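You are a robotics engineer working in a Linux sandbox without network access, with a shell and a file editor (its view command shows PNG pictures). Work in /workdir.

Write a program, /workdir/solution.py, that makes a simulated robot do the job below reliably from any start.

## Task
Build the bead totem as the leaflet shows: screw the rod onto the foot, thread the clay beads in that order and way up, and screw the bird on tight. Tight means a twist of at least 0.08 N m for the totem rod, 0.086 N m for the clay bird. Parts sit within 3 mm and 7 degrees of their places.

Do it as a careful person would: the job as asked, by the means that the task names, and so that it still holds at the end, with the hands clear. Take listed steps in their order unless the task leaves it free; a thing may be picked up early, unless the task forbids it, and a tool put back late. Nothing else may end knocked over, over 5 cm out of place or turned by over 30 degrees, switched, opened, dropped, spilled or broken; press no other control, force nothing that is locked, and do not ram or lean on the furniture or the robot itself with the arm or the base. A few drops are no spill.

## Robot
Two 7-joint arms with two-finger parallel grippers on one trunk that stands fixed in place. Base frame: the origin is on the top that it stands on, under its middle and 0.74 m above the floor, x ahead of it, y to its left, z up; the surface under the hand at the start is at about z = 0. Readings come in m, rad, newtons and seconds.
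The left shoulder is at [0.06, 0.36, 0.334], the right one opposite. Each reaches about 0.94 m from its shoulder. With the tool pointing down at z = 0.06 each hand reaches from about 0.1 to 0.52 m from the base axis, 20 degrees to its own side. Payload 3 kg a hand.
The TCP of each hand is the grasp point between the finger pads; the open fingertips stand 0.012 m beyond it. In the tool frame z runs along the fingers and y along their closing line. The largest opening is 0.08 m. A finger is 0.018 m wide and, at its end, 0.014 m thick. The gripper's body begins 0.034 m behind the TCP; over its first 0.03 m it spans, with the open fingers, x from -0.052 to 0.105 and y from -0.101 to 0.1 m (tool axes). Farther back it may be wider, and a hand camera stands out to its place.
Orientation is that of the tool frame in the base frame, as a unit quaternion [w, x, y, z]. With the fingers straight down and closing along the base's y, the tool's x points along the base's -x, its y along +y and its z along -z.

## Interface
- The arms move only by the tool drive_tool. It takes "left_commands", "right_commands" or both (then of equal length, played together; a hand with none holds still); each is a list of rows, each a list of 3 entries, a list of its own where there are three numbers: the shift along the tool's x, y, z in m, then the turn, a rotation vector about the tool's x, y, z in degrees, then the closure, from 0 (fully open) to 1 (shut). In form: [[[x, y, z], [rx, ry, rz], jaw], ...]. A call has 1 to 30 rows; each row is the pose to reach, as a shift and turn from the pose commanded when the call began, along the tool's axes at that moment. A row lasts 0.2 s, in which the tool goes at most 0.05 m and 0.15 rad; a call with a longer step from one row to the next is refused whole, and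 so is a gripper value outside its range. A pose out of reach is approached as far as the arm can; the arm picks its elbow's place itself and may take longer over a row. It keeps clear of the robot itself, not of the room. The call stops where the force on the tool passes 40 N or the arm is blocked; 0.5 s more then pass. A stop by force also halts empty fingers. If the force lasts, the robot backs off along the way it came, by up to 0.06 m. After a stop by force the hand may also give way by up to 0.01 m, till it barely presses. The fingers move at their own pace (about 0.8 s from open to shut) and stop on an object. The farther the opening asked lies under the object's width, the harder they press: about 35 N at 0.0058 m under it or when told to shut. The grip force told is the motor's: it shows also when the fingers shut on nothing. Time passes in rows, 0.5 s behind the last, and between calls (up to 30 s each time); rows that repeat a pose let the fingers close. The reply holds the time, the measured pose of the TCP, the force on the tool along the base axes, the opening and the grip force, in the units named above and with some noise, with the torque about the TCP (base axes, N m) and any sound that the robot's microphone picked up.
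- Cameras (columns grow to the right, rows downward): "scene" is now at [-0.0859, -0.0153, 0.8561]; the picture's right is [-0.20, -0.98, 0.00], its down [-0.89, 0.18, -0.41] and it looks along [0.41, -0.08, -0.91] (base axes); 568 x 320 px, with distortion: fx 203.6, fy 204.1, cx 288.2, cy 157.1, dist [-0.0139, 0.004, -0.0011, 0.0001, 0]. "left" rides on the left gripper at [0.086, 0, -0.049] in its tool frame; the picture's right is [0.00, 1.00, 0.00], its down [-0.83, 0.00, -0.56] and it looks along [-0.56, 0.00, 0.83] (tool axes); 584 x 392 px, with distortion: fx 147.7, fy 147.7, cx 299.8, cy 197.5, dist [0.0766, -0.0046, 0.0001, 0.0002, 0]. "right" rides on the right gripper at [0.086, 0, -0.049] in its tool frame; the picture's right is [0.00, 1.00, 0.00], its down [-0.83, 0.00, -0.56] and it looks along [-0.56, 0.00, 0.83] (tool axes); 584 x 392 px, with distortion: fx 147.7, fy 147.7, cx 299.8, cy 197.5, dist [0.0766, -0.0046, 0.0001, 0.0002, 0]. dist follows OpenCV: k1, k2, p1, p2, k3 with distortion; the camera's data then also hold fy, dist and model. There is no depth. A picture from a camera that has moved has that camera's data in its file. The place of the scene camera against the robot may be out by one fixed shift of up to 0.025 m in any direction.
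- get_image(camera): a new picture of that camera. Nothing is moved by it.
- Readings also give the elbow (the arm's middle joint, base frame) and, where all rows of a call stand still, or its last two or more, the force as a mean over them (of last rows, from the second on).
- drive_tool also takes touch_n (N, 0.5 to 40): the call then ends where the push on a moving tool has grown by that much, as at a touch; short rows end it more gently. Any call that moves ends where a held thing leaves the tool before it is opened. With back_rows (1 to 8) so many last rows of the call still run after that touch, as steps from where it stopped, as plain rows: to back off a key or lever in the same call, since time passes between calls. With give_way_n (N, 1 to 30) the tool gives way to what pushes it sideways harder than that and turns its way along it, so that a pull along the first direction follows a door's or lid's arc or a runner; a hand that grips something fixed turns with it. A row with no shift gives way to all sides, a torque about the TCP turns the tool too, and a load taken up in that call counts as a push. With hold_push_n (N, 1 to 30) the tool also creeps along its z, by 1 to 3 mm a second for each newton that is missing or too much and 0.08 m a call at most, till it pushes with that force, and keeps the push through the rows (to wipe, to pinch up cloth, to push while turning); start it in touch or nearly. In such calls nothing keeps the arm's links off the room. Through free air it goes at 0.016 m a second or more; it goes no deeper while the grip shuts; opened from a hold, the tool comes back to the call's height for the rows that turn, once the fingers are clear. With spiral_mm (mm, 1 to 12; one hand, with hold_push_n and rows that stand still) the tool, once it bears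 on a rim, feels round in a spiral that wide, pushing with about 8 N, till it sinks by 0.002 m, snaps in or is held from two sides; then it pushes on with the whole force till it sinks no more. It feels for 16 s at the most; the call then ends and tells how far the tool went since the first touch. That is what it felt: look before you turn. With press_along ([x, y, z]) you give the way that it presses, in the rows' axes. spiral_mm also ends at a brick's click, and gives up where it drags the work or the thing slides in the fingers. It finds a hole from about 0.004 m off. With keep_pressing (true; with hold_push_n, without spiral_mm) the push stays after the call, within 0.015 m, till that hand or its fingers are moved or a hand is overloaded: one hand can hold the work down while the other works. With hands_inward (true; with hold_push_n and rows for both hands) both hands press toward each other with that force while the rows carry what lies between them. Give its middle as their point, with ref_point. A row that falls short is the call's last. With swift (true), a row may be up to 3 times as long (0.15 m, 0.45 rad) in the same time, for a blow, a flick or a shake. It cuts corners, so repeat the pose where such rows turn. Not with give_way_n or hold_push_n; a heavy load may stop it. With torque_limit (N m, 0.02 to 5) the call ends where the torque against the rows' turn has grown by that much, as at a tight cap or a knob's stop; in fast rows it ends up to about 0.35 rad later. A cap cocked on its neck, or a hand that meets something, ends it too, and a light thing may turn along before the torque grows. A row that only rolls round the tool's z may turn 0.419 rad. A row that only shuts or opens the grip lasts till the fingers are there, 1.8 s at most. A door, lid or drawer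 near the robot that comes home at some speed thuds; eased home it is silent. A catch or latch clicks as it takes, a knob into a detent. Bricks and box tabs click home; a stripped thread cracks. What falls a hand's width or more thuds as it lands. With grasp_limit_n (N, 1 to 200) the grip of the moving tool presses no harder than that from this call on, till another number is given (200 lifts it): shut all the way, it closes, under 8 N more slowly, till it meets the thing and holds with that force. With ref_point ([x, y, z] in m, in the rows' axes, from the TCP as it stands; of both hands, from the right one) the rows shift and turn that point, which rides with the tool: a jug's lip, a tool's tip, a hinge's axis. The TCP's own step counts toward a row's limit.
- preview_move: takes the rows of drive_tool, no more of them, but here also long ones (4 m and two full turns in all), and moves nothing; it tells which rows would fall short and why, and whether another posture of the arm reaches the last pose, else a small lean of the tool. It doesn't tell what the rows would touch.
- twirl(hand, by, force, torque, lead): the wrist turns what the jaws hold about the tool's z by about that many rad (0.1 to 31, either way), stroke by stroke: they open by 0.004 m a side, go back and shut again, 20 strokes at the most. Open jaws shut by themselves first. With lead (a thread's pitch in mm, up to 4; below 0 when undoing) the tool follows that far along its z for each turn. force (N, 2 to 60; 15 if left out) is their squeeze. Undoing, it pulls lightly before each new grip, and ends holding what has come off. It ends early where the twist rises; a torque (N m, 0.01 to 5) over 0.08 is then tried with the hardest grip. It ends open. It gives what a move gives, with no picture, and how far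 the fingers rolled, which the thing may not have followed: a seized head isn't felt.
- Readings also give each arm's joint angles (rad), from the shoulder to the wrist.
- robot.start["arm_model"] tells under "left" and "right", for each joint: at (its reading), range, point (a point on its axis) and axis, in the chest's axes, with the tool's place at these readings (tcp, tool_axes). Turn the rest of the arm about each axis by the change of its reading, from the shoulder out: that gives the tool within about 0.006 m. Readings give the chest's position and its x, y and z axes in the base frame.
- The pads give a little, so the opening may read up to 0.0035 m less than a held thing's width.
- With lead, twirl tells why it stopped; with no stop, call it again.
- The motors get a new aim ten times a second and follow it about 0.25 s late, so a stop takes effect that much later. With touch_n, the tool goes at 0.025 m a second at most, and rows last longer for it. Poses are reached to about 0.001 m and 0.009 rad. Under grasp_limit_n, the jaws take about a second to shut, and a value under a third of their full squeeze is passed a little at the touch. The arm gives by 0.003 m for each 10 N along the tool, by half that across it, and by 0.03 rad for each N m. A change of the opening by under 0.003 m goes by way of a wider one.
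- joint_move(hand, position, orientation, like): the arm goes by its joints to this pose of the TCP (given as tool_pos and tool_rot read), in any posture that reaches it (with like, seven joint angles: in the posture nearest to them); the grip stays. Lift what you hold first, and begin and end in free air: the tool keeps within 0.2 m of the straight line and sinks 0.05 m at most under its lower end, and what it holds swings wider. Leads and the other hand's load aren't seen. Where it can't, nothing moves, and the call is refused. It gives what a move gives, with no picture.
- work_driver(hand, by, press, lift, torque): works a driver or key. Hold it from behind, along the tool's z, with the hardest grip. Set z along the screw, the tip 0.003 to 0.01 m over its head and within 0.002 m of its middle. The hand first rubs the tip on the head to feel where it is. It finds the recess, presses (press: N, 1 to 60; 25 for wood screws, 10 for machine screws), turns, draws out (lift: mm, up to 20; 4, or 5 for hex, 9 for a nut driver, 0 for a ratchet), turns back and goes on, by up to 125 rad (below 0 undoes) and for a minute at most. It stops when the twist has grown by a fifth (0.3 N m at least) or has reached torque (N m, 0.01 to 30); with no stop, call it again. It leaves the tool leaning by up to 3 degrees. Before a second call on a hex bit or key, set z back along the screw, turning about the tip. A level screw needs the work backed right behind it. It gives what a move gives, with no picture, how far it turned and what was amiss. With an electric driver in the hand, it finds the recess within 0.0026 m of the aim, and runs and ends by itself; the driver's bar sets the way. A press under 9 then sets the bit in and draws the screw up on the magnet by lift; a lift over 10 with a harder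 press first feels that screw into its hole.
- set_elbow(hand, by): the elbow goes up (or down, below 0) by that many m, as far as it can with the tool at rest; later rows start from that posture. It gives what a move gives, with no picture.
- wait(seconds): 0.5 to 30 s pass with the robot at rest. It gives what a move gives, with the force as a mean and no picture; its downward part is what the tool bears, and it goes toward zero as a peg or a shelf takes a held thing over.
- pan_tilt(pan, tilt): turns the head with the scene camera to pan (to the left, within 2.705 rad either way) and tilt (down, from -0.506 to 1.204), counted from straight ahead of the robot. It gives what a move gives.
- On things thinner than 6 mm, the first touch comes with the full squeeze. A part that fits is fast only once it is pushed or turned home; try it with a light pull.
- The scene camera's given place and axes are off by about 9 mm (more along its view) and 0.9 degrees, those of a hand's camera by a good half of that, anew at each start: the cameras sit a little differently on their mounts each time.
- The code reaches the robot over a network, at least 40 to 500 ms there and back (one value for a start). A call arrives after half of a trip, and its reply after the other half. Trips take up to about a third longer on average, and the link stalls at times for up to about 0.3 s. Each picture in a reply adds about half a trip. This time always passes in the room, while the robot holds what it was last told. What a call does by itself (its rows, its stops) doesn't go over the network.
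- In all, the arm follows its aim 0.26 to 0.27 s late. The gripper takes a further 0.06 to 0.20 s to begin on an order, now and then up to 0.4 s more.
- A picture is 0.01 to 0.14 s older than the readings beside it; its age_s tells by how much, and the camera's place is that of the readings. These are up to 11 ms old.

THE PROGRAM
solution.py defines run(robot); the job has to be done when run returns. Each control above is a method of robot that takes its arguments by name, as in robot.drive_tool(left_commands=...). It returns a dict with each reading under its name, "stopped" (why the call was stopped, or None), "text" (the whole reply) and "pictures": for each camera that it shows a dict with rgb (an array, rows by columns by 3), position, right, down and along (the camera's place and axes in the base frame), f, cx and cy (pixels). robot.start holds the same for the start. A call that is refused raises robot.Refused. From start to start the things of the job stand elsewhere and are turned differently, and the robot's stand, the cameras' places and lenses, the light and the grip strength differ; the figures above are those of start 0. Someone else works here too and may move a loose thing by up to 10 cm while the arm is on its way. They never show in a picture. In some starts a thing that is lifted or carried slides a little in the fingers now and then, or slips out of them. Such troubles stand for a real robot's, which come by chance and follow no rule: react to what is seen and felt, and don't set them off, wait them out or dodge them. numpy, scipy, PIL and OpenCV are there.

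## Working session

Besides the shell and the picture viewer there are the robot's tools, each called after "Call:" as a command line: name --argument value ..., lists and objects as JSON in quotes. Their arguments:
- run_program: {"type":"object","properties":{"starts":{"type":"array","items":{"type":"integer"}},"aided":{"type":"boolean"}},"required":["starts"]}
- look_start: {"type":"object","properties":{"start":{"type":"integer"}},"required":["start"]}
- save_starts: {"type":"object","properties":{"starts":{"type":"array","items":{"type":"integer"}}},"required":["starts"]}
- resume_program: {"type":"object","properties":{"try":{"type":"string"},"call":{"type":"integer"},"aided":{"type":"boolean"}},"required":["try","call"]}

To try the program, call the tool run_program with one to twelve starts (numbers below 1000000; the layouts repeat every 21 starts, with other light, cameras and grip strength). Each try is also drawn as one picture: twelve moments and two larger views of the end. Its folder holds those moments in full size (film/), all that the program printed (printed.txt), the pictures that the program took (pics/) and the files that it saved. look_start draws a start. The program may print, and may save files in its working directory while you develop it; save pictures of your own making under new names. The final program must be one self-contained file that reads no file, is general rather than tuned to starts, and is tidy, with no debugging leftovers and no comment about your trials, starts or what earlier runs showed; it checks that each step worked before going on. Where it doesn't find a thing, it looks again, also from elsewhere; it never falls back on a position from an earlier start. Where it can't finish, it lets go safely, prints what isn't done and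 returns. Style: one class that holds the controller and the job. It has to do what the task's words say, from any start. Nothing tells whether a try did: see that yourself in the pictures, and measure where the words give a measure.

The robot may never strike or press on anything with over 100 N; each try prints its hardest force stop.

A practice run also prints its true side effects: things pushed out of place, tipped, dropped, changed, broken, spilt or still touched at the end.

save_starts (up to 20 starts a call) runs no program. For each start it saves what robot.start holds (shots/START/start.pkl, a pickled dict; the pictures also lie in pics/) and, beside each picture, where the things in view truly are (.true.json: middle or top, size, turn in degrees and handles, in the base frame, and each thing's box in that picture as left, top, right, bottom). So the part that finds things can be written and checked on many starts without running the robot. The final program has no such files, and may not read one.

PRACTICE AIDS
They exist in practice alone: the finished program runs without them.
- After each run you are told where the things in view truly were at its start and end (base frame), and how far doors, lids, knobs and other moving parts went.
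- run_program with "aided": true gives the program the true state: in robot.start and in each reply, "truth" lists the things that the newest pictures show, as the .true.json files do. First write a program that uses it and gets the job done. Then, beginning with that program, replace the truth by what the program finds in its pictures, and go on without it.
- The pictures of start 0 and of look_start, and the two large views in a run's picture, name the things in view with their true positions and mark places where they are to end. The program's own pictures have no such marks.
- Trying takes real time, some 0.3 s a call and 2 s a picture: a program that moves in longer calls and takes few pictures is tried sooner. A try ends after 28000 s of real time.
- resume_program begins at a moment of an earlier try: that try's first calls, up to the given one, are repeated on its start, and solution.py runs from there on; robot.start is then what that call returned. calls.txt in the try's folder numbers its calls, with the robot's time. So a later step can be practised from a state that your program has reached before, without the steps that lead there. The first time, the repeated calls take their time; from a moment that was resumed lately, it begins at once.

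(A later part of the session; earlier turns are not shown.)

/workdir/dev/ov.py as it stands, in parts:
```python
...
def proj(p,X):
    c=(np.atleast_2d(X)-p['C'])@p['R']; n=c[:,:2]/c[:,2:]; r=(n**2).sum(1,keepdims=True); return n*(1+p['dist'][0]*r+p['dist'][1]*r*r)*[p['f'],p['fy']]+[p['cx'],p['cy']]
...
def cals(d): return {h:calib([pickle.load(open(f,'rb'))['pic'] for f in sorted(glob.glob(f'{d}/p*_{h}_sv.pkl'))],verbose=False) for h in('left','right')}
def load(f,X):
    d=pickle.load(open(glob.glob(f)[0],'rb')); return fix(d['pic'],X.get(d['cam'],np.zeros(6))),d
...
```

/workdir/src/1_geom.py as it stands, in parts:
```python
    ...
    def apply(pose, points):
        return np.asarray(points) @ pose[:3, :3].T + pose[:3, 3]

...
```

```bash
cd /workdir && cat dev/devbase.py dev/e5.py dev/ov.py dev/cal1.py dev/mont.py dev/mock.py
```

```text
import pickle, time, traceback
class DevBase(TotemBuilder):
    def __init__(s, robot):
        if 'arm_model' not in robot.start:
            r=[[-2.86234, 2.86234], [-1.72788, 1.72788], [-2.86234, 2.86234], [0.10472, 3.03687], [-2.86234, 2.86234], [-0.57596, 3.12414], [-3.64774, 2.07694]]
            robot.start['arm_model']={h:dict(range=r,point=[[.06,.36*SIDE[h],0]]) for h in HANDS}
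        s.f = open('log.txt', 'w'); s.truth = {}; s.ncall = 0; s.seen(robot.start); s.last = {}
        np.set_printoptions(precision=4, suppress=True, linewidth=200)
        super().__init__(robot)
    def log(s, *a): print(*a, file=s.f, flush=True)
    def seen(s, r):
        for t in r.get('truth') or []:
            n = t['name'].split()[1] if t['name'].startswith(('clay', 'totem')) else t['name'] + (str(int(t['centre'][1] > .25)) if t['name'] == 'leaflet' else str(round(t['centre'][0], 2)))
            s.truth[n] = t
    def changes(s):
        for n, t in s.truth.items():
            v = (t['centre'], t['yaw'], t['tilt'])
            if n in s.last and s.last[n] != v: s.log('        T', n, *v)
            s.last[n] = v
    def command(s, control, **a):
        h = a.get('hand') or ('left' if 'left_commands' in a else 'right' if 'right_commands' in a else getattr(s, 'lh', 'left')); s.lh = h
        try: st = super().command(control, **a)
        except s.robot.Refused as e:
            s.log('  REFUSED', control, h, e); raise
        s.ncall += 1; r = s.now; s.seen(r)
        ex = {k: v for k, v in r.items() if not k.startswith(('left_', 'right_', 'chest', 'head', 'truth', 'pict', 'text', 'clock', 'stopped in', 'stops so')) and v and 'joints allow' not in k}
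        if 'stopped' in ex: ex['stopped'] = ex['stopped'].split(';')[0]
        who = '/'.join(f.name for f in traceback.extract_stack()[-5:-1] if f.name not in ('command', 'joint_line', '<genexpr>', 'run', 'build'))
        s.log(f'#{s.ncall}', r['clock'], who, h[0], r[h + '_tool_pos'], 'F', r.get(h + '_mean force', r[h + '_force']), 'o', r[h + '_opening'], r[h + '_finger_force'], ex or '')
        s.changes()
        return st
    def raw(s, cam, tag=''):
        r = s.robot.get_image(camera=cam); s.seen(r); s.ncall += 1
        s.save(r['pictures'][cam], cam, tag); s.changes()
        return r['pictures'][cam]
    def save(s, pic, cam, tag):
        pickle.dump(dict(pic=pic, cam=cam, truth=dict(s.truth), r={k: v for k, v in s.now.items() if k not in ('pictures', 'truth')}, state={k: getattr(s, k) for k in ('places', 'held', 'mounted', 'leaflets', 'clutter', 'camera_error', 'jaw')}), open(f'p{s.ncall:03d}_{cam}_{tag}.pkl', 'wb'))
    def true_pose(s, n):
        t = s.truth[n]; return s.frame((*t['centre'][:2], t['foot_top_z'][0]), np.radians(t['yaw']) * UP) @ s.frame((BIRD_OFF if n == 'bird' else 0, 0, 0))
    def true_world(s):
        s.places = {n: s.true_pose(n) for n in s.shapes if n in s.truth and n not in s.mounted}
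        s.leaflets = [s.frame((*t['centre'][:2], 0), np.radians(t['yaw'] + 90) * UP) @ s.frame((-.0965, 0, 0)) for n, t in s.truth.items() if n.startswith('leaflet')]
        s.clutter = np.array([(*t['centre'][:2], max(t['size'][:2]) / 2, t['size'][2]) for n, t in s.truth.items() if n not in s.shapes and not n.startswith('leaflet')]).reshape(-1, 4)
BIRD_OFF = 0.0
def run(robot):
    s = DevBase(robot)
    for h in HANDS: s.move(h, s.at_height(s.tool(h), .37))
    s.true_world()
    for h in HANDS[::-1]: s.park(h)
    for h in HANDS:
        m = SIDE[h]
        for x, y, z, az, tilt in [(.40, .40, .33, 180, 15), (.33, .10, .30, 175, -5), (.30, .10, .30, 135, 40), (.33, .16, .27, 80, 0), (.38, .08, .30, 15, 20), (.33, .05, .27, -70, 10)]:
            w = s.enter(s.rate_routes(h, [[s.pointing([x, m * y, z], m * np.radians(az), np.radians(tilt))]], .08))
            s.log(w and (w.first, s.joints(h) - w.first))
            s.command('wait', seconds=.5); s.raw(h, 'sv')
        s.park(h)
    s.true_world(); s.raw('scene')
    for n in BEADS + ('bird', 'foot'):
        c = s.places[n][:3, 3]; h = 'left' if c[1] > -.12 else 'right'
        s.park(OTHER[h])
        y0 = s.yaw_of(s.places[n])
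        views = [(0, -.25, .024, .02), (np.pi / 2, -.25, .024, .02), (2.5, 0, .02, 0), (4, 1.0, .065, 0)]
        if n == 'bird': views = [(a, -.2, .026, .01) for a in np.arange(6) * np.pi / 4] + [(np.pi / 2, -.6, .07, .0), (0, -.6, .07, .0), (np.pi / 2, 1, .075, 0), (0, 1, .075, 0)]
        if n == 'foot': views = [(0, -.6, .07, -.05), (2, -.3, .06, -.02), (4, 0.8, .08, 0)]
        for az, tilt, z, ahead in views:
            R = []; A = y0 + az + np.array([0, np.pi, .4, -.4, .8, -.8, 1.5, -1.5, 2.2, -2.2])
            for a in A:
                P = s.pointing(c + [-ahead * np.cos(a), -ahead * np.sin(a), z], a, tilt); R.append([s.shifted(P, .06 * UP), P])
            W = s.rate_routes(h, R, .08, skip=(n,) if n != 'foot' else ())
            for w in W: w.cost += w.index // 2 * 3
            w = s.enter(W)
            if not w: s.log('no way', n, az); continue
            s.move(h, w.route[1]); s.raw(h, n); s.move(h, w.route[0])
import sys,pickle,glob; sys.path.insert(0,'dev')
from kin import *; from cal1 import calib,rays
import cv2
def fix(p,x):
    R=np.column_stack([p['right'],p['down'],p['along']]); return dict(p,C=p['position']+R@x[:3],R=R@Rot.from_rotvec(x[3:6]).as_matrix())
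def proj(p,X):
    c=(np.atleast_2d(X)-p['C'])@p['R']; n=c[:,:2]/c[:,2:]; r=(n**2).sum(1,keepdims=True); return n*(1+p['dist'][0]*r+p['dist'][1]*r*r)*[p['f'],p['fy']]+[p['cx'],p['cy']]
def ray(p,uv): return rays(p,uv)@p['R'].T
def cals(d): return {h:calib([pickle.load(open(f,'rb'))['pic'] for f in sorted(glob.glob(f'{d}/p*_{h}_sv.pkl'))],verbose=False) for h in('left','right')}
def load(f,X):
    d=pickle.load(open(glob.glob(f)[0],'rb')); return fix(d['pic'],X.get(d['cam'],np.zeros(6))),d
def plane(p,o,a,b,ra,rb,s,step):
    A,B=np.meshgrid(np.arange(*ra,s),np.arange(*rb,s)); uv=proj(p,(o+A[...,None]*a+B[...,None]*b).reshape(-1,3)).reshape(*A.shape,2).astype('f')
    im=cv2.remap(np.ascontiguousarray(p['rgb'][:,:,::-1]),uv[...,0],uv[...,1],cv2.INTER_CUBIC); g=im.copy()
    for v in np.arange(np.ceil(ra[0]/step)*step,ra[1],step): x=int((v-ra[0])/s); cv2.line(g,(x,0),(x,9999),(0,255,0)); cv2.putText(im,f'{v*1000:.0f}',(x,12),0,.4,(0,0,255))
    for v in np.arange(np.ceil(rb[0]/step)*step,rb[1],step): y=int((v-rb[0])/s); cv2.line(g,(0,y),(9999,y),(0,255,0)); cv2.putText(im,f'{v*1000:.0f}',(0,y),0,.4,(0,0,255))
    return cv2.addWeighted(im,.75,g,.25,0)
def tool(d,h):
    w,x,y,z=d['r'][h+'_tool_rot']; return np.array(d['r'][h+'_tool_pos']),Rot.from_quat([x,y,z,w]).as_matrix()
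if __name__=='__main__':
    X=cals('runs/007_start0'); E=np.eye(3)
    p,d=load('runs/004_start0/p008*',X); o,R=tool(d,'left'); a=plane(p,o,R[:,0],R[:,2],(-.14,.14),(-.26,.04),.0005,.02)
    p,d=load('runs/004_start0/p010*',X); o,R=tool(d,'left'); b=plane(p,o,R[:,1],R[:,2],(-.14,.14),(-.26,.04),.0005,.02)
    p,d=load('runs/006_start0/p022*',X); o,R=tool(d,'left'); c=plane(p,o,R[:,0],R[:,2],(-.14,.14),(-.26,.04),.0005,.02)
    p,d=load('runs/006_start0/p002*',X); e=plane(p,np.zeros(3),E[0],-E[2],(-.28,.28),(-.55,.05),.001,.05)
    X=cals('runs/007_start6')
    p,d=load('runs/007_start6/p008*',X); f=plane(p,np.zeros(3),E[0],-E[2],(-.28,.28),(-.55,.05),.001,.05)
    p,d=load('runs/007_start6/p006*',X); g=plane(p,np.zeros(3),-E[1],-E[0],(-.08,.48),(-.35,.25),.001,.05)
    cv2.imwrite('v/a.png',np.vstack([np.hstack([i[:600,:560] for i in r]) for r in((a,b,c),(e,f,g))]))
import sys,pickle,glob,time; sys.path.insert(0,'dev')
import numpy as np,cv2
from scipy.spatial.transform import Rotation as Rot
from scipy.optimize import least_squares
np.set_printoptions(precision=2,suppress=True,linewidth=160)
def rays(p,uv):
    K=np.array([[p['f'],0,p['cx']],[0,p['fy'],p['cy']],[0,0,1]])
    n=cv2.undistortPointsIter(np.array(uv,float).reshape(-1,1,2),K,np.array(p['dist']),None,None,(3,60,1e-6))[:,0]
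    d=np.column_stack([n,np.ones(len(n))]); return d/np.linalg.norm(d,axis=1,keepdims=True)
def calib(P,free=False,verbose=True):
    sift=cv2.SIFT_create(contrastThreshold=0.015,enable_precise_upscale=True); F=[]
    for p in P:
        g=cv2.cvtColor(p['rgb'],cv2.COLOR_RGB2GRAY); k,d=sift.detectAndCompute(g,None); F.append((np.array([a.pt for a in k]),np.sqrt(d/d.sum(1,keepdims=True))))
    C=np.array([p['position'] for p in P]); R=np.array([np.column_stack([p['right'],p['down'],p['along']]) for p in P])
    I,J,A,B=[],[],[],[]
    for i in range(len(P)):
        for j in range(i):
            m=[a for a,b in cv2.BFMatcher().knnMatch(F[i][1],F[j][1],k=2) if a.distance<.8*b.distance]
            I+=[i]*len(m);J+=[j]*len(m);A+=[F[i][0][a.queryIdx] for a in m];B+=[F[j][0][a.trainIdx] for a in m]
    I,J,A,B=map(np.array,(I,J,A,B))
    def res(x,k=slice(None)):
        o=x[6:8] if len(x)>6 else 0
        Rr=R@Rot.from_rotvec(x[3:6]).as_matrix(); Cc=C+R@x[:3]
        a=np.einsum('nij,nj->ni',Rr[I[k]],rays(P[0],A[k]+o)); b=np.einsum('nij,nj->ni',Rr[J[k]],rays(P[0],B[k]+o)); t=Cc[I[k]]-Cc[J[k]]
        return 147.7*(np.cross(a,b)*t).sum(1)/np.sqrt((np.cross(a,t)**2).sum(1)+(np.cross(b,t)**2).sum(1))
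    x=np.zeros(8 if free else 6)
    for gate,s in((6,1),(1.5,.2),(.8,.12)):
        k=abs(res(x))<gate; r=least_squares(res,x,args=(k,),loss='cauchy',f_scale=s,x_scale='jac'); x=r.x
    sd=np.sqrt(np.diag(np.linalg.inv(r.jac.T@r.jac)))*1.48*np.median(abs(r.fun))
    if verbose: print(k.sum(),'med',round(np.median(abs(r.fun)),3),x*1000,'sd',sd*1000)
    return x
if __name__=='__main__':
  for d in sorted(glob.glob('runs/007*')):
    for h in('left','right'):
        P=[pickle.load(open(f,'rb'))['pic'] for f in sorted(glob.glob(f'{d}/p*_{h}_sv.pkl'))]
        t=time.time();calib(P);calib(P,True)
"""mont.py out cols scale [crop x0,y0,x1,y1|-] files..."""
import sys,pickle,numpy as np,cv2,os
out,cols,sc,crop=sys.argv[1],int(sys.argv[2]),float(sys.argv[3]),sys.argv[4]
ims=[]
for f in sys.argv[5:]:
    im=pickle.load(open(f,'rb'))['pic']['rgb'][:,:,::-1] if f.endswith('pkl') else cv2.imread(f)
    if crop.strip('r') not in ('-',''):
        x0,y0,x1,y1=map(int,crop.strip('r').split(',')); im=im[y0:y1,x0:x1]
    if crop.startswith('r'): im=im[::-1,::-1]
    im=cv2.resize(np.ascontiguousarray(im),None,fx=sc,fy=sc,interpolation=cv2.INTER_CUBIC if sc>=1 else cv2.INTER_AREA)
    cv2.putText(im,os.path.basename(f)[:-4],(2,12),0,0.45,(0,0,0),3);cv2.putText(im,os.path.basename(f)[:-4],(2,12),0,0.45,(0,255,255),1)
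    ims.append(im)
H=max(i.shape[0] for i in ims);W=max(i.shape[1] for i in ims)
M=np.zeros((H*((len(ims)+cols-1)//cols),W*cols,3),np.uint8)
for k,i in enumerate(ims): M[k//cols*H:k//cols*H+i.shape[0],k%cols*W:k%cols*W+i.shape[1]]=i
cv2.imwrite(out,M)
"""kinematic stand-in, only to catch crashes"""
import sys,os,pickle,json,time; sys.path.insert(0,'/workdir')
import numpy as np, solution as S
from scipy.spatial.transform import Rotation as Rot
class Mock:
    class Refused(Exception): pass
    def __init__(m,n):
        m.start=pickle.load(open(f'/workdir/shots/{n}/start.pkl','rb'))
        m.T=[t for c in ['scene','left','right'] for t in json.load(open(f'/workdir/shots/{n}/pics/000_{c}.true.json'))['things']]
        rod=[t for t in m.T if t['name']=='totem rod'][0]['centre']; fx,fy=rod[0]-.04,rod[1]+.29
        mk=lambda name,x,y,size,yaw=-90:dict(name=name,centre=[x,y,size[2]/2],size=size,yaw=yaw,tilt=0,foot_top_z=[0,size[2]])
        m.T+=[mk('totem foot',fx,fy,[.136,.136,.043]),mk('leaflet',fx+.309,fy+.62,[.42,.193,.265]),mk('thumb nut',fx+.008,fy+.385,[.028,.028,.016]),mk('thumb nut',fx-.055,fy+.395,[.028,.028,.016]),mk('wick',fx+.07,fy+.435,[.06,.02,.012]),mk('mold foot',fx+.01,fy+.62,[.15,.1,.118])]
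        if n==1: m.T.append(mk('clay flower bead',.217,-.387,[.052,.052,.016],-33))
        m.start['truth']=m.T; m.r=dict(m.start); m.k=S.TotemBuilder(m)
    def out(m,h,q,dt):
        P=m.k.link_frames(h,q)[0][0,6]; x,y,z,w=Rot.from_matrix(P[:3,:3]).as_quat()
        m.r=dict(m.r,**{h+'_joint angles':list(np.ravel(q)),h+'_tool_pos':P[:3,3].round(4).tolist(),h+'_tool_rot':[w,x,y,z],'clock':round(m.r['clock']+dt,1)},pictures={}); m.r.pop('arm_model',0); return m.r
    def drive_tool(m,**a):
        for h in S.HANDS:
            if h+'_commands' in a:
                rows=a[h+'_commands']; json.dumps(rows); assert len(rows)<=30
                q=m.r[h+'_joint angles']; P=m.k.link_frames(h,q)[0][0,6]
                for d,w,j in rows: q,_=m.k.solve(h,q,P@m.k.frame(d,np.radians(w)))
                m.r[h+'_opening']=.08*(1-j); m.out(h,q,.7+.2*len(rows))
        return m.r
    def joint_move(m,hand,position,orientation,like): return m.out(hand,like,3)
    def wait(m,seconds): return m.r
    def get_image(m,camera): return m.start
if __name__=='__main__':
    os.makedirs('/tmp/mock',exist_ok=True); os.chdir('/tmp/mock'); t=time.time(); m=Mock(int(sys.argv[1])); S.run(m); print('ok',m.r['clock'],time.time()-t)
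```

```bash
cd /workdir && ls runs runs/008_start9 runs/008_start14 | head -150 | tr '\n' ' '; python3 dev/mont.py v/a.png 4 1.5 r170,130,430,330 $(ls runs/008_start9/p*_{drum,ball,flower,bowl}.pkl | head -16); python3 dev/mont.py v/b.png 4 1.5 r170,130,430,330 $(ls runs/008_start9/p*_{barrel,block,wheel,cone}.pkl | head -16)
```

```text
runs: 002_start1 004_start0 005_start0 006_start0 007_start0 007_start1 007_start3 007_start6 008_start14 008_start9  runs/008_start14: calls.txt film film.png log.txt p007_left_sv.pkl p010_left_sv.pkl p013_left_sv.pkl p016_left_sv.pkl p019_left_sv.pkl p022_left_sv.pkl p026_right_sv.pkl p029_right_sv.pkl p032_right_sv.pkl p035_right_sv.pkl p038_right_sv.pkl p041_right_sv.pkl p043_scene_.pkl p047_right_drum.pkl p051_right_drum.pkl p056_right_drum.pkl p060_right_drum.pkl p065_left_ball.pkl p069_left_ball.pkl p073_left_ball.pkl p077_left_ball.pkl p084_right_flower.pkl p091_right_flower.pkl p096_left_bowl.pkl p100_left_bowl.pkl p106_left_bowl.pkl p110_left_bowl.pkl p116_left_barrel.pkl p120_left_barrel.pkl p124_left_barrel.pkl p128_left_barrel.pkl p133_left_block.pkl p137_left_block.pkl p141_left_block.pkl p145_left_block.pkl p150_left_wheel.pkl p156_left_bird.pkl p160_left_bird.pkl p164_left_bird.pkl p168_left_bird.pkl p172_left_bird.pkl p176_left_bird.pkl p180_left_bird.pkl p184_left_bird.pkl p189_left_bird.pkl p193_left_bird.pkl p198_left_foot.pkl p202_left_foot.pkl p206_left_foot.pkl pics printed.txt solution.py  runs/008_start9: calls.txt film film.png log.txt p007_left_sv.pkl p010_left_sv.pkl p013_left_sv.pkl p016_left_sv.pkl p019_left_sv.pkl p022_left_sv.pkl p026_right_sv.pkl p029_right_sv.pkl p032_right_sv.pkl p035_right_sv.pkl p038_right_sv.pkl p041_right_sv.pkl p043_scene_.pkl p047_right_drum.pkl p052_right_drum.pkl p056_right_drum.pkl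 p060_right_drum.pkl p065_left_ball.pkl p069_left_ball.pkl p073_left_ball.pkl p077_left_ball.pkl p083_left_flower.pkl p091_left_flower.pkl p097_left_flower.pkl p101_left_flower.pkl p106_left_bowl.pkl p110_left_bowl.pkl p114_left_bowl.pkl p118_left_bowl.pkl p123_left_barrel.pkl p127_left_barrel.pkl p131_left_barrel.pkl p136_left_barrel.pkl p142_right_block.pkl p147_right_wheel.pkl p154_right_wheel.pkl p158_right_wheel.pkl p163_right_wheel.pkl p169_right_cone.pkl p175_right_cone.pkl p179_right_cone.pkl p183_right_cone.pkl p189_right_bird.pkl p193_right_bird.pkl p197_right_bird.pkl p201_right_bird.pkl p205_right_bird.pkl p209_right_bird.pkl p214_right_bird.pkl p218_right_bird.pkl p222_right_bird.pkl p226_right_bird.pkl p233_left_foot.pkl p237_left_foot.pkl p241_left_foot.pkl pics printed.txt solution.py 
```

View /workdir/v/a.png

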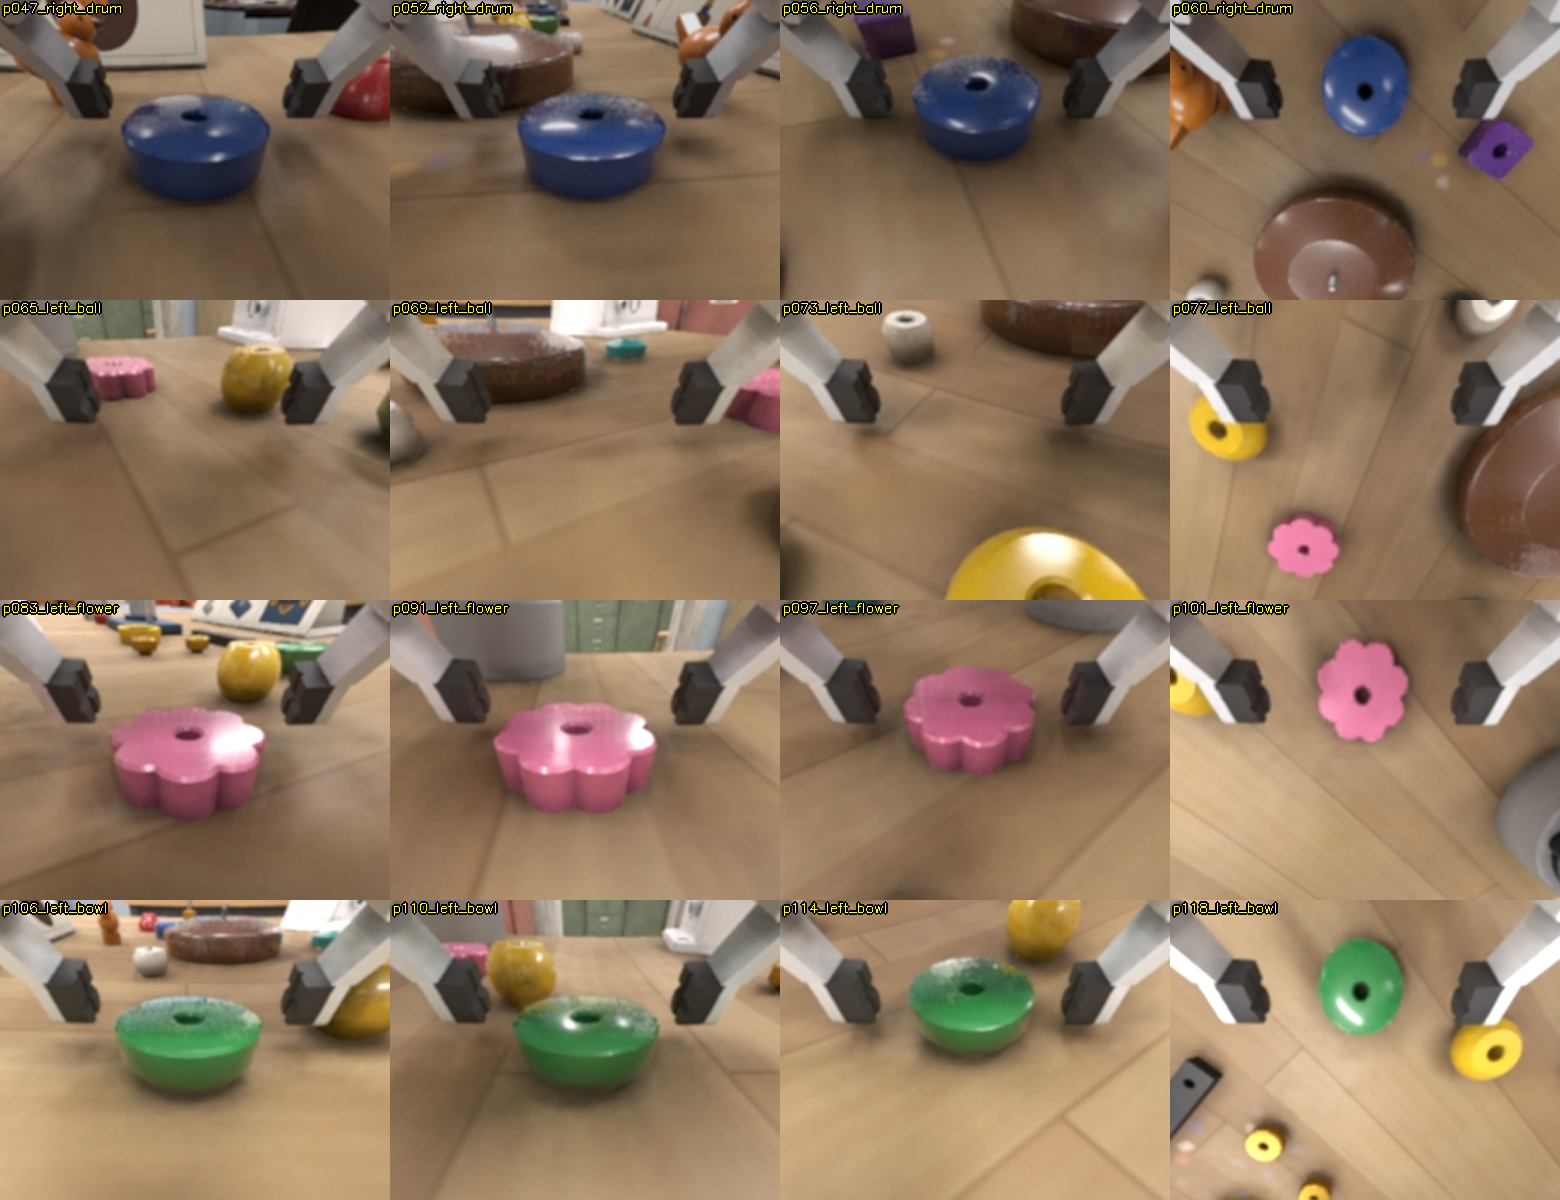

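View /workdir/v/b.png

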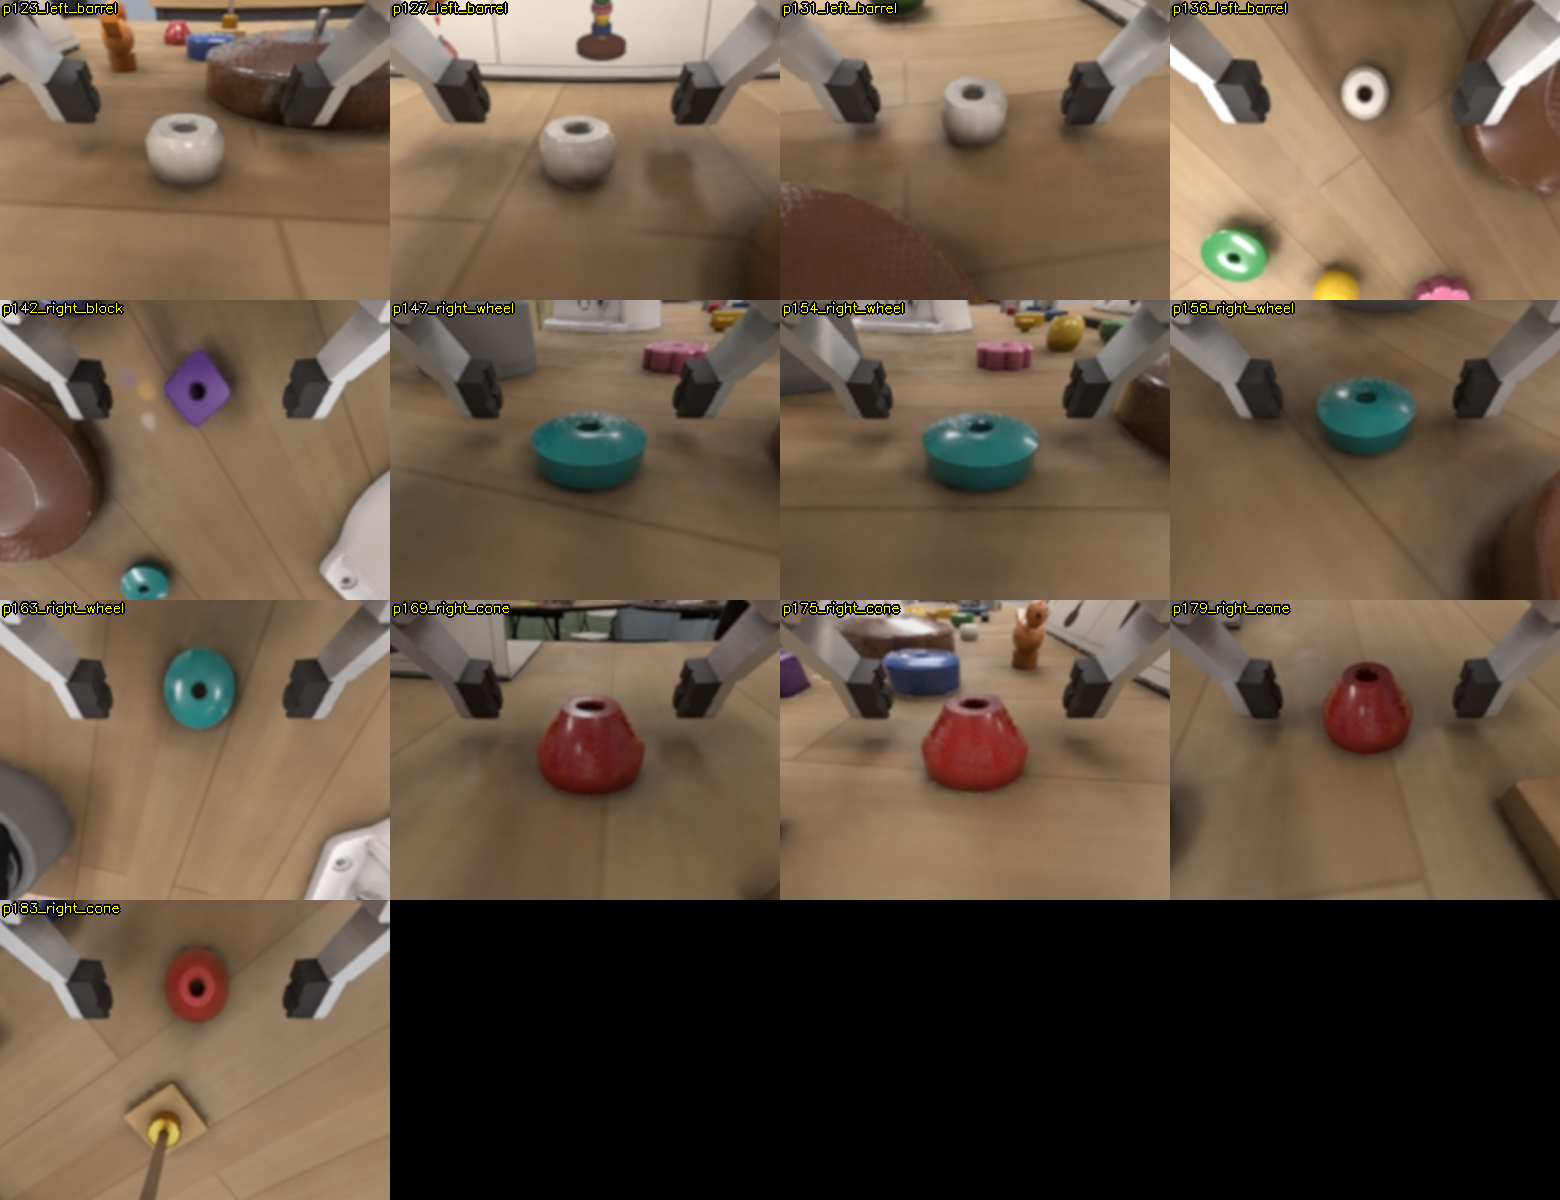

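```bash
cd /workdir && python3 dev/mont.py v/c.png 4 1.5 r170,130,430,330 $(ls runs/008_start9/p*_bird.pkl | head -10) $(ls runs/008_start9/p*_foot.pkl| head -2)
```

```text
(no output)
```

View /workdir/v/c.png

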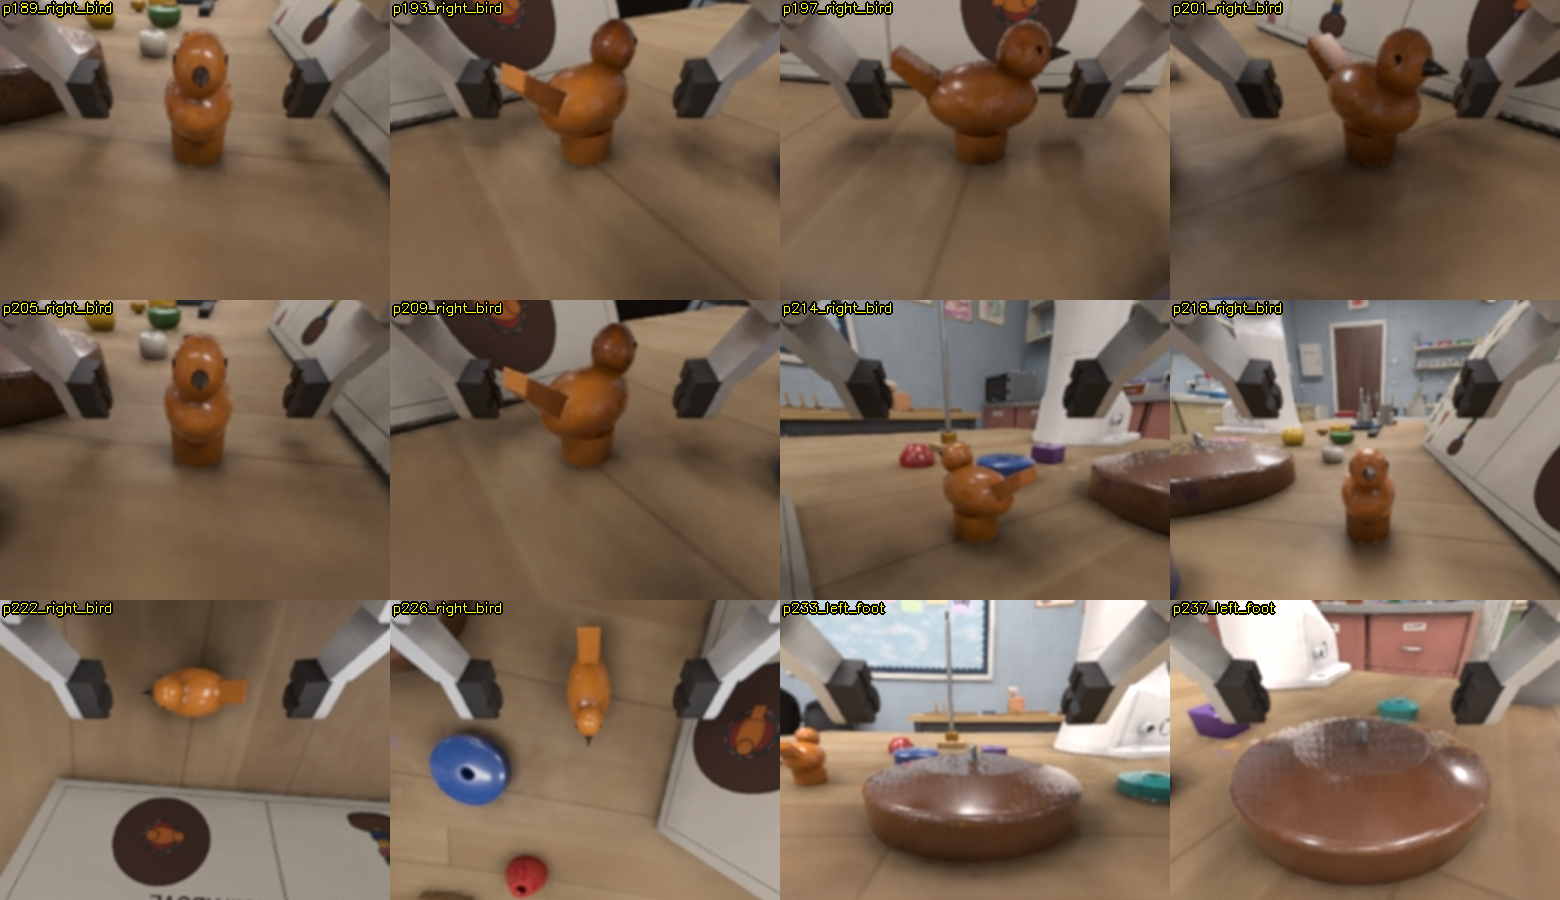

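```bash
cd /workdir && cat dev/ns.py; grep -n -B6 -A2 "  T " runs/008_start9/log.txt | head -30; python3 - <<'E'
import pickle
d=pickle.load(open('runs/008_start9/p197_right_bird.pkl','rb'))
print({k:v for k,v in d['pic'].items() if k!='rgb'}); print(d['truth']['bird']); print(d['truth']['foot'],d['truth']['rod'],d['truth']['flower'])
E
```

```text
import sys,glob,re; sys.path.insert(0,'dev')
from kin import *
np.set_printoptions(precision=2,suppress=True,linewidth=200)
M=[]
for f in sorted(glob.glob('runs/007_start[01]/printed.txt')):
    for l in open(f):
        if l.startswith('MOVE'): M.append(eval(l[5:]))
M+=[['left',[0.569,-0.953,0.543,2.937,0.482,1.134,1.21],[-0.457,-0.792,2.063,2.845,1.744,0.693,0.487],0,0,9],['left',[-0.663,-0.693,1.688,2.096,0.792,1.103,1.154],[-0.724,-0.728,1.791,2.122,0.86,1.031,1.127],0,0,3],['left',[-0.724,-0.728,1.791,2.122,0.86,1.031,1.127],[-1.614, -0.677, 2.318, 2.005, 1.552, 1.904, 0.555],0,0,8],['left',[-1.614, -0.677, 2.318, 2.005, 1.552, 1.904, 0.555],[-1.719, -0.956, 2.449, 1.885, 1.651, 1.906, 0.412],0,0,3],['left',[-1.44, -0.634, 2.232, 1.597, 0.531, 1.176, 1.199],[-1.588, -1.025, 2.475, 1.6, 0.805, 0.817, 1.068],0,0,9]]
for h,q0,q1,n,hold,dt,*_ in M:
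    q0=np.array(q0);q1=np.array(q1);p0,R0,_,F0=fk(h,q0);p1,R1,J,F1=fk(h,q1);w=Rot.from_matrix(R0[0].T@R1[0]).as_rotvec();q=q0
    for s in np.linspace(0,1,40): q,_=ik(h,p0+(p1-p0)*s,R0[0]@Rot.from_rotvec(w*s).as_matrix(),q)
    print(h,dt,q1,'diff',q1-q[0],'elbow mm',(F1[0,3,:3,3]-fk(h,q)[3][0,3,:3,3]).round(3)*1000)
54-#58 88.6 travel r [0.3472, -0.2221, 0.1246] F [0.3, -0.5, -0.3] o 0.08 0.0 
55-#59 90.1 _run_code/<module>/move r [0.3462, -0.2225, 0.0672] F [-0.06, 0.04, -0.79] o 0.08 0.1 
56-#61 91.9 _run_code/<module>/move r [0.3468, -0.2225, 0.1256] F [-0.35, -0.13, 0.46] o 0.08 0.1 
57-#62 94.5 park/travel r [0.4144, -0.5773, 0.4397] F [-0.3, 0.1, 1.1] o 0.08 0.0 
58-#63 98.2 travel l [0.2693, 0.0616, 0.0839] F [-0.8, 0.5, -0.8] o 0.0802 0.1 
59-#64 99.7 _run_code/<module>/move l [0.2693, 0.0618, 0.0247] F [0.03, -0.49, -0.29] o 0.0802 0.1 
60:        T ball [0.24, 0.119, 0.015] -32.0 0
61-#66 101.5 _run_code/<module>/move l [0.2696, 0.062, 0.084] F [-0.39, 0.27, 0.49] o 0.0802 0.1 
62-#67 103.7 travel l [0.2772, 0.0342, 0.0841] F [0.2, 0.4, 0.0] o 0.0802 0.1 
{'position': array([ 0.3431, -0.1667,  0.0545]), 'right': array([-1.890e-01,  9.819e-01,  5.000e-04]), 'down': array([0.6888, 0.1322, 0.7128]), 'along': array([ 0.6999,  0.135 , -0.7014]), 'f': 147.7, 'cx': 299.8, 'cy': 197.5, 'fy': 147.7, 'dist': array([ 0.0766, -0.0046,  0.0001,  0.0002,  0.    ]), 'model': 'radial', 'age_s': 0.102}
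{'name': 'clay bird', 'centre': [0.424, -0.152, 0.023], 'size': [0.06, 0.027, 0.046], 'yaw': -79.0, 'tilt': 0, 'foot_top_z': [0.0, 0.046]}
{'name': 'totem foot', 'centre': [0.28, -0.1, 0.022], 'size': [0.136, 0.136, 0.043], 'yaw': -90.0, 'tilt': 0, 'foot_top_z': [0.0, 0.043]} {'name': 'totem rod', 'centre': [0.32, -0.39, 0.107], 'size': [0.026, 0.026, 0.191], 'yaw': 180.0, 'tilt': 0, 'foot_top_z': [0.012, 0.203]} {'name': 'clay flower bead', 'centre': [0.167, 0.054, 0.008], 'size': [0.052, 0.052, 0.016], 'yaw': -94.0, 'tilt': 0, 'foot_top_z': [0.0, 0.016]}
```

```bash
cd /workdir && cat > dev/shapefit.py <<'E'
import sys,pickle,glob; sys.path.insert(0,'dev')
from ov import *
from scipy.optimize import least_squares
np.set_printoptions(precision=2,suppress=True,linewidth=200)
try: X=pickle.load(open('/tmp/X8.pkl','rb'))
except: X={r:cals(r) for r in('runs/008_start9','runs/008_start14')}; pickle.dump(X,open('/tmp/X8.pkl','wb'))
A=np.linspace(0,2*np.pi,48,endpoint=False)
def turned(pr): return np.array([(r*np.cos(a),r*np.sin(a),z) for r,z in pr for a in A])
S=turned([(np.cos(a),np.sin(a)) for a in np.linspace(-1.5,1.5,19)])
BOX=np.array([(x,y,z) for x in(-1,1) for y in(-1,1) for z in(-1,1)])
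M={
'drum':([27,4,16,10],lambda p:[turned([(p[3],0),(p[0],p[1]),(p[0],p[2]),(p[3],20)])]),
'ball':([12,17,20,5,11],lambda p:[turned([(p[0],0),(p[1],p[3]),(p[2],p[4]),(p[2],30-p[4]),(p[1],30-p[3]),(p[0],30)])]),
'flower':([16,10,0,16],lambda p:[turned([(p[1],p[2]),(p[1],p[3])])+[p[0]*np.cos(a),p[0]*np.sin(a),0] for a in np.arange(8)*np.pi/4]+[turned([(p[0],0),(p[0],16)])]),
'bowl':([12,21,5,24,12,17,9],lambda p:[turned([(p[0],0),(p[1],p[2]),(p[3],p[4]),(p[3],p[5]),(p[6],21)])]),
'barrel':([10,14,5],lambda p:[turned([(p[0],0),(p[1],p[2]),(p[1],18-p[2]),(p[0],18)])]),
'block':([16,10],lambda p:[BOX*[p[0],p[0],p[1]]+[0,0,p[1]]]),
'wheel':([22,4,12,9],lambda p:[turned([(p[3],0),(p[0],p[1]),(p[0],p[2]),(p[3],16)])]),
'cone':([21,0,10,10],lambda p:[turned([(p[0],p[1]),(p[0],p[2]),(p[3],24)])]),
'bird':([11,20,13.5,12.5,22,13,37,9,-23,32,10,6,2.5,.6],lambda p:[turned([(p[0],0),(p[0],14)]),S*p[1:4]+[0,0,p[4]],S*p[7]+[p[5],0,p[6]],Rot.from_rotvec([0,p[13],0]).apply(BOX*p[10:13])+[p[8],0,p[9]]]),
'foot':([68,0,20,35],lambda p:[turned([(p[0],p[1]),(p[0],p[2]),(p[3],32)])]),
}
def lab(p):
    L=cv2.cvtColor(cv2.GaussianBlur(p['rgb'].astype('f')/255,(0,0),.5),cv2.COLOR_RGB2Lab); return L*np.float32([.4,1,1])
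def place(P,q): return Rot.from_rotvec([0,0,q[2]]).apply(P/1000)+[q[0],q[1],0]
def outline(p,pieces,q):
    H=[];off=0
    for P in pieces:
        uv=proj(p,place(P,q)); o=cv2.convexHull(uv.astype('f'),returnPoints=False)[:,0]; H.append((o+off,uv[o])); off+=len(P)
    out=[]
    for k,(o,uv) in enumerate(H):
        e=np.roll(uv,-1,0)-uv; l=np.linalg.norm(e,axis=1); c=np.r_[0,np.cumsum(l)]; s=np.arange(0,c[-1],1.5); i=np.searchsorted(c,s,'right')-1; t=(s-c[i])/l[i]
        px=uv[i]+t[:,None]*e[i]; n=e[i][:,::-1]*[1,-1]/l[i,None]
        ok=np.array([all(cv2.pointPolygonTest(h.astype('f'),tuple(x),True)<-1 for j,(_,h) in enumerate(H) if j!=k) for x in px])
        out.append(np.column_stack([o[i],np.roll(o,-1)[i],t,px,n])[ok])
    return np.vstack(out)
def edges(L,px,n,reach):
    t=np.arange(-reach-.5,reach+.51,.25); g=(px[:,None]+t[:,None]*n[:,None]).astype('f'); v=cv2.remap(L,g[...,0],g[...,1],cv2.INTER_CUBIC)
    d=np.linalg.norm(v[:,4:]-v[:,:-4],axis=2); i=d.argmax(1); ok=(i>0)&(i<d.shape[1]-1); return px+t[2:-2][i,None]*n,ok*np.minimum(d.max(1)/5,1)
ims=[]
for name in sys.argv[1:]:
    p0,mk=M[name]; V=[];Q=[]
    for r in X:
        fs=sorted(glob.glob(f'{r}/p*_{name}.pkl'))
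        if name=='ball': fs=fs+sorted(glob.glob(f'{r}/p*_left_[bf][ol][wo][lw]*.pkl'))
        if name in('bowl','wheel','drum','cone','barrel'): fs=sorted(glob.glob(f'{r}/p*_[lr]*_[bcdfw]*.pkl'))
        for f in fs:
            p,d=load(f,X[r]); t=d['truth'][name]; c=(np.array(t['centre'])-p['C'])@p['R']; uv=proj(p,np.array(t['centre']))[0]
            if not f.endswith(name+'.pkl') and (c[2]<.03 or np.linalg.norm(c)>.2 or not(40<uv[0]<544 and 40<uv[1]<235) or np.hypot(*c[:2])/c[2]>1.8): continue
            if c[2]<.03 or np.hypot(*c[:2])/c[2]>1.5: continue
            V.append((p,lab(p),len(Q)))
        if fs: Q.append([*t['centre'][:2],np.radians(t['yaw'])])
    Q=np.array(Q); x=np.r_[p0,np.zeros(Q.size)]; n=len(p0); qs=lambda x:Q+x[n:].reshape(-1,3)*[.001,.001,.0175]
    for reach in(4,3,2,2,1.5,1.5):
        D=[]
        for p,L,k in V:
            o=outline(p,mk(x[:n]),qs(x)[k]); e,w=edges(L,o[:,3:5],o[:,5:],reach); D.append((p,k,o,e,w))
        def res(y):
            P=np.vstack(mk(y[:n])); R=[]
            for p,k,o,e,w in D:
                pt=P[o[:,0].astype(int)]*(1-o[:,2:3])+P[o[:,1].astype(int)]*o[:,2:3]; R.append(((proj(p,place(pt,qs(y)[k]))-e)*o[:,5:]).sum(1)*w)
            return np.concatenate(R+[(y-x)*.2])
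        r=least_squares(res,x,loss='cauchy',f_scale=.4); x=r.x
    print(name,len(V),x[:n],'pose',x[n:],'yaw',np.degrees(Q[:,2]),'med',np.median(abs(r.fun[r.fun!=0])).round(2))
    D.sort(key=lambda a:np.linalg.norm(a[0]['C'][:2]-Q[a[1]][:2])*0+a[0]['C'][2]+abs(a[2][:,3].mean()-300)*.001)
    for p,k,o,e,w in D[:8 if name=='bird' else 1]:
        o=outline(p,mk(x[:n]),qs(x)[k]); c=o[:,3:5].mean(0); s=300/max(np.ptp(o[:,3:5],axis=0))
        im=cv2.warpAffine(p['rgb'][:,:,::-1].copy(),np.array([[-s,0,190+s*c[0]],[0,-s,170+s*c[1]]]),(380,340),flags=cv2.INTER_CUBIC)
        for u in (c-o[:,3:5])*s+[190,170]: cv2.circle(im,tuple(u.round().astype(int).tolist()),1,(255,255,0),-1)
        ims.append(im)
ims+=[ims[0]*0]*(-len(ims)%4); cv2.imwrite('v/a.png',np.vstack([np.hstack(ims[i:i+4]) for i in range(0,len(ims),4)]))
E
time python3 dev/shapefit.py drum ball flower bowl barrel block wheel cone bird; python3 -c "
import pickle;print({k:{h:(x*1000).round(1) for h,x in v.items()} for k,v in pickle.load(open('/tmp/X8.pkl','rb')).items()})"
```

```text
drum 15 [26.4   0.8  17.92 10.  ] pose [ 1.    0.4   2.5  -1.73 -0.7  10.97] yaw [174. -61.] med 0.47
ball 8 [13.2  17.17 19.35  5.6  10.9 ] pose [ 0.18 -0.77  7.32  0.31  0.67 -1.24] yaw [ -32. -112.] med 0.36
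flower 6 [28.82 -3.2   1.92 13.8 ] pose [ -1.02  -0.84 -20.38  -1.19   1.3  -10.27] yaw [-94. 137.] med 0.1
bowl 9 [ 9.88 22.26  8.88 23.64 14.43 20.66  9.  ] pose [  0.21  -0.14  11.83   1.19   0.92 -16.97] yaw [-91. 147.] med 0.37
barrel 9 [10.75 13.84  3.86] pose [-0.06 -0.66 -4.19 -0.45  0.14  1.64] yaw [ 94. -75.] med 0.24
block 5 [15.31 10.08] pose [0.94 0.59 1.57 0.19 0.03 1.48] yaw [ 98. 148.] med 0.37
wheel 5 [22.33  2.26 11.05  9.  ] pose [ 0.25  0.07  1.86  0.72  0.58 -0.3 ] yaw [  54. -106.] med 0.24
cone 7 [20.56 -0.22  7.99  8.88] pose [ 0.64  0.38  9.18 -1.03  0.73 -2.52] yaw [  6. 167.] med 0.29
bird 20 [ 11.53  21.45  13.01  11.47  23.11  14.08  38.03   8.21 -27.72  35.99   2.81   5.77   2.87   0.57] pose [ 1.25  0.01  0.76 -0.24  0.   -0.18] yaw [ -79. -126.] med 0.37
{'runs/008_start9': {'left': array([-1.3,  1. ,  1.2, -8.1, -2.2, -5.3]), 'right': array([ 1.1, -2.7, -5.6,  1.9,  5.1, -1.9])}, 'runs/008_start14': {'left': array([ 1.3, -1.6,  7.4,  5.3, -0.4,  0.2]), 'right': array([ 1.2,  0.4,  2.2, -2.2, -4.1, -1.7])}}
real	0m16.039s
user	0m27.450s
sys	0m0.340s
```

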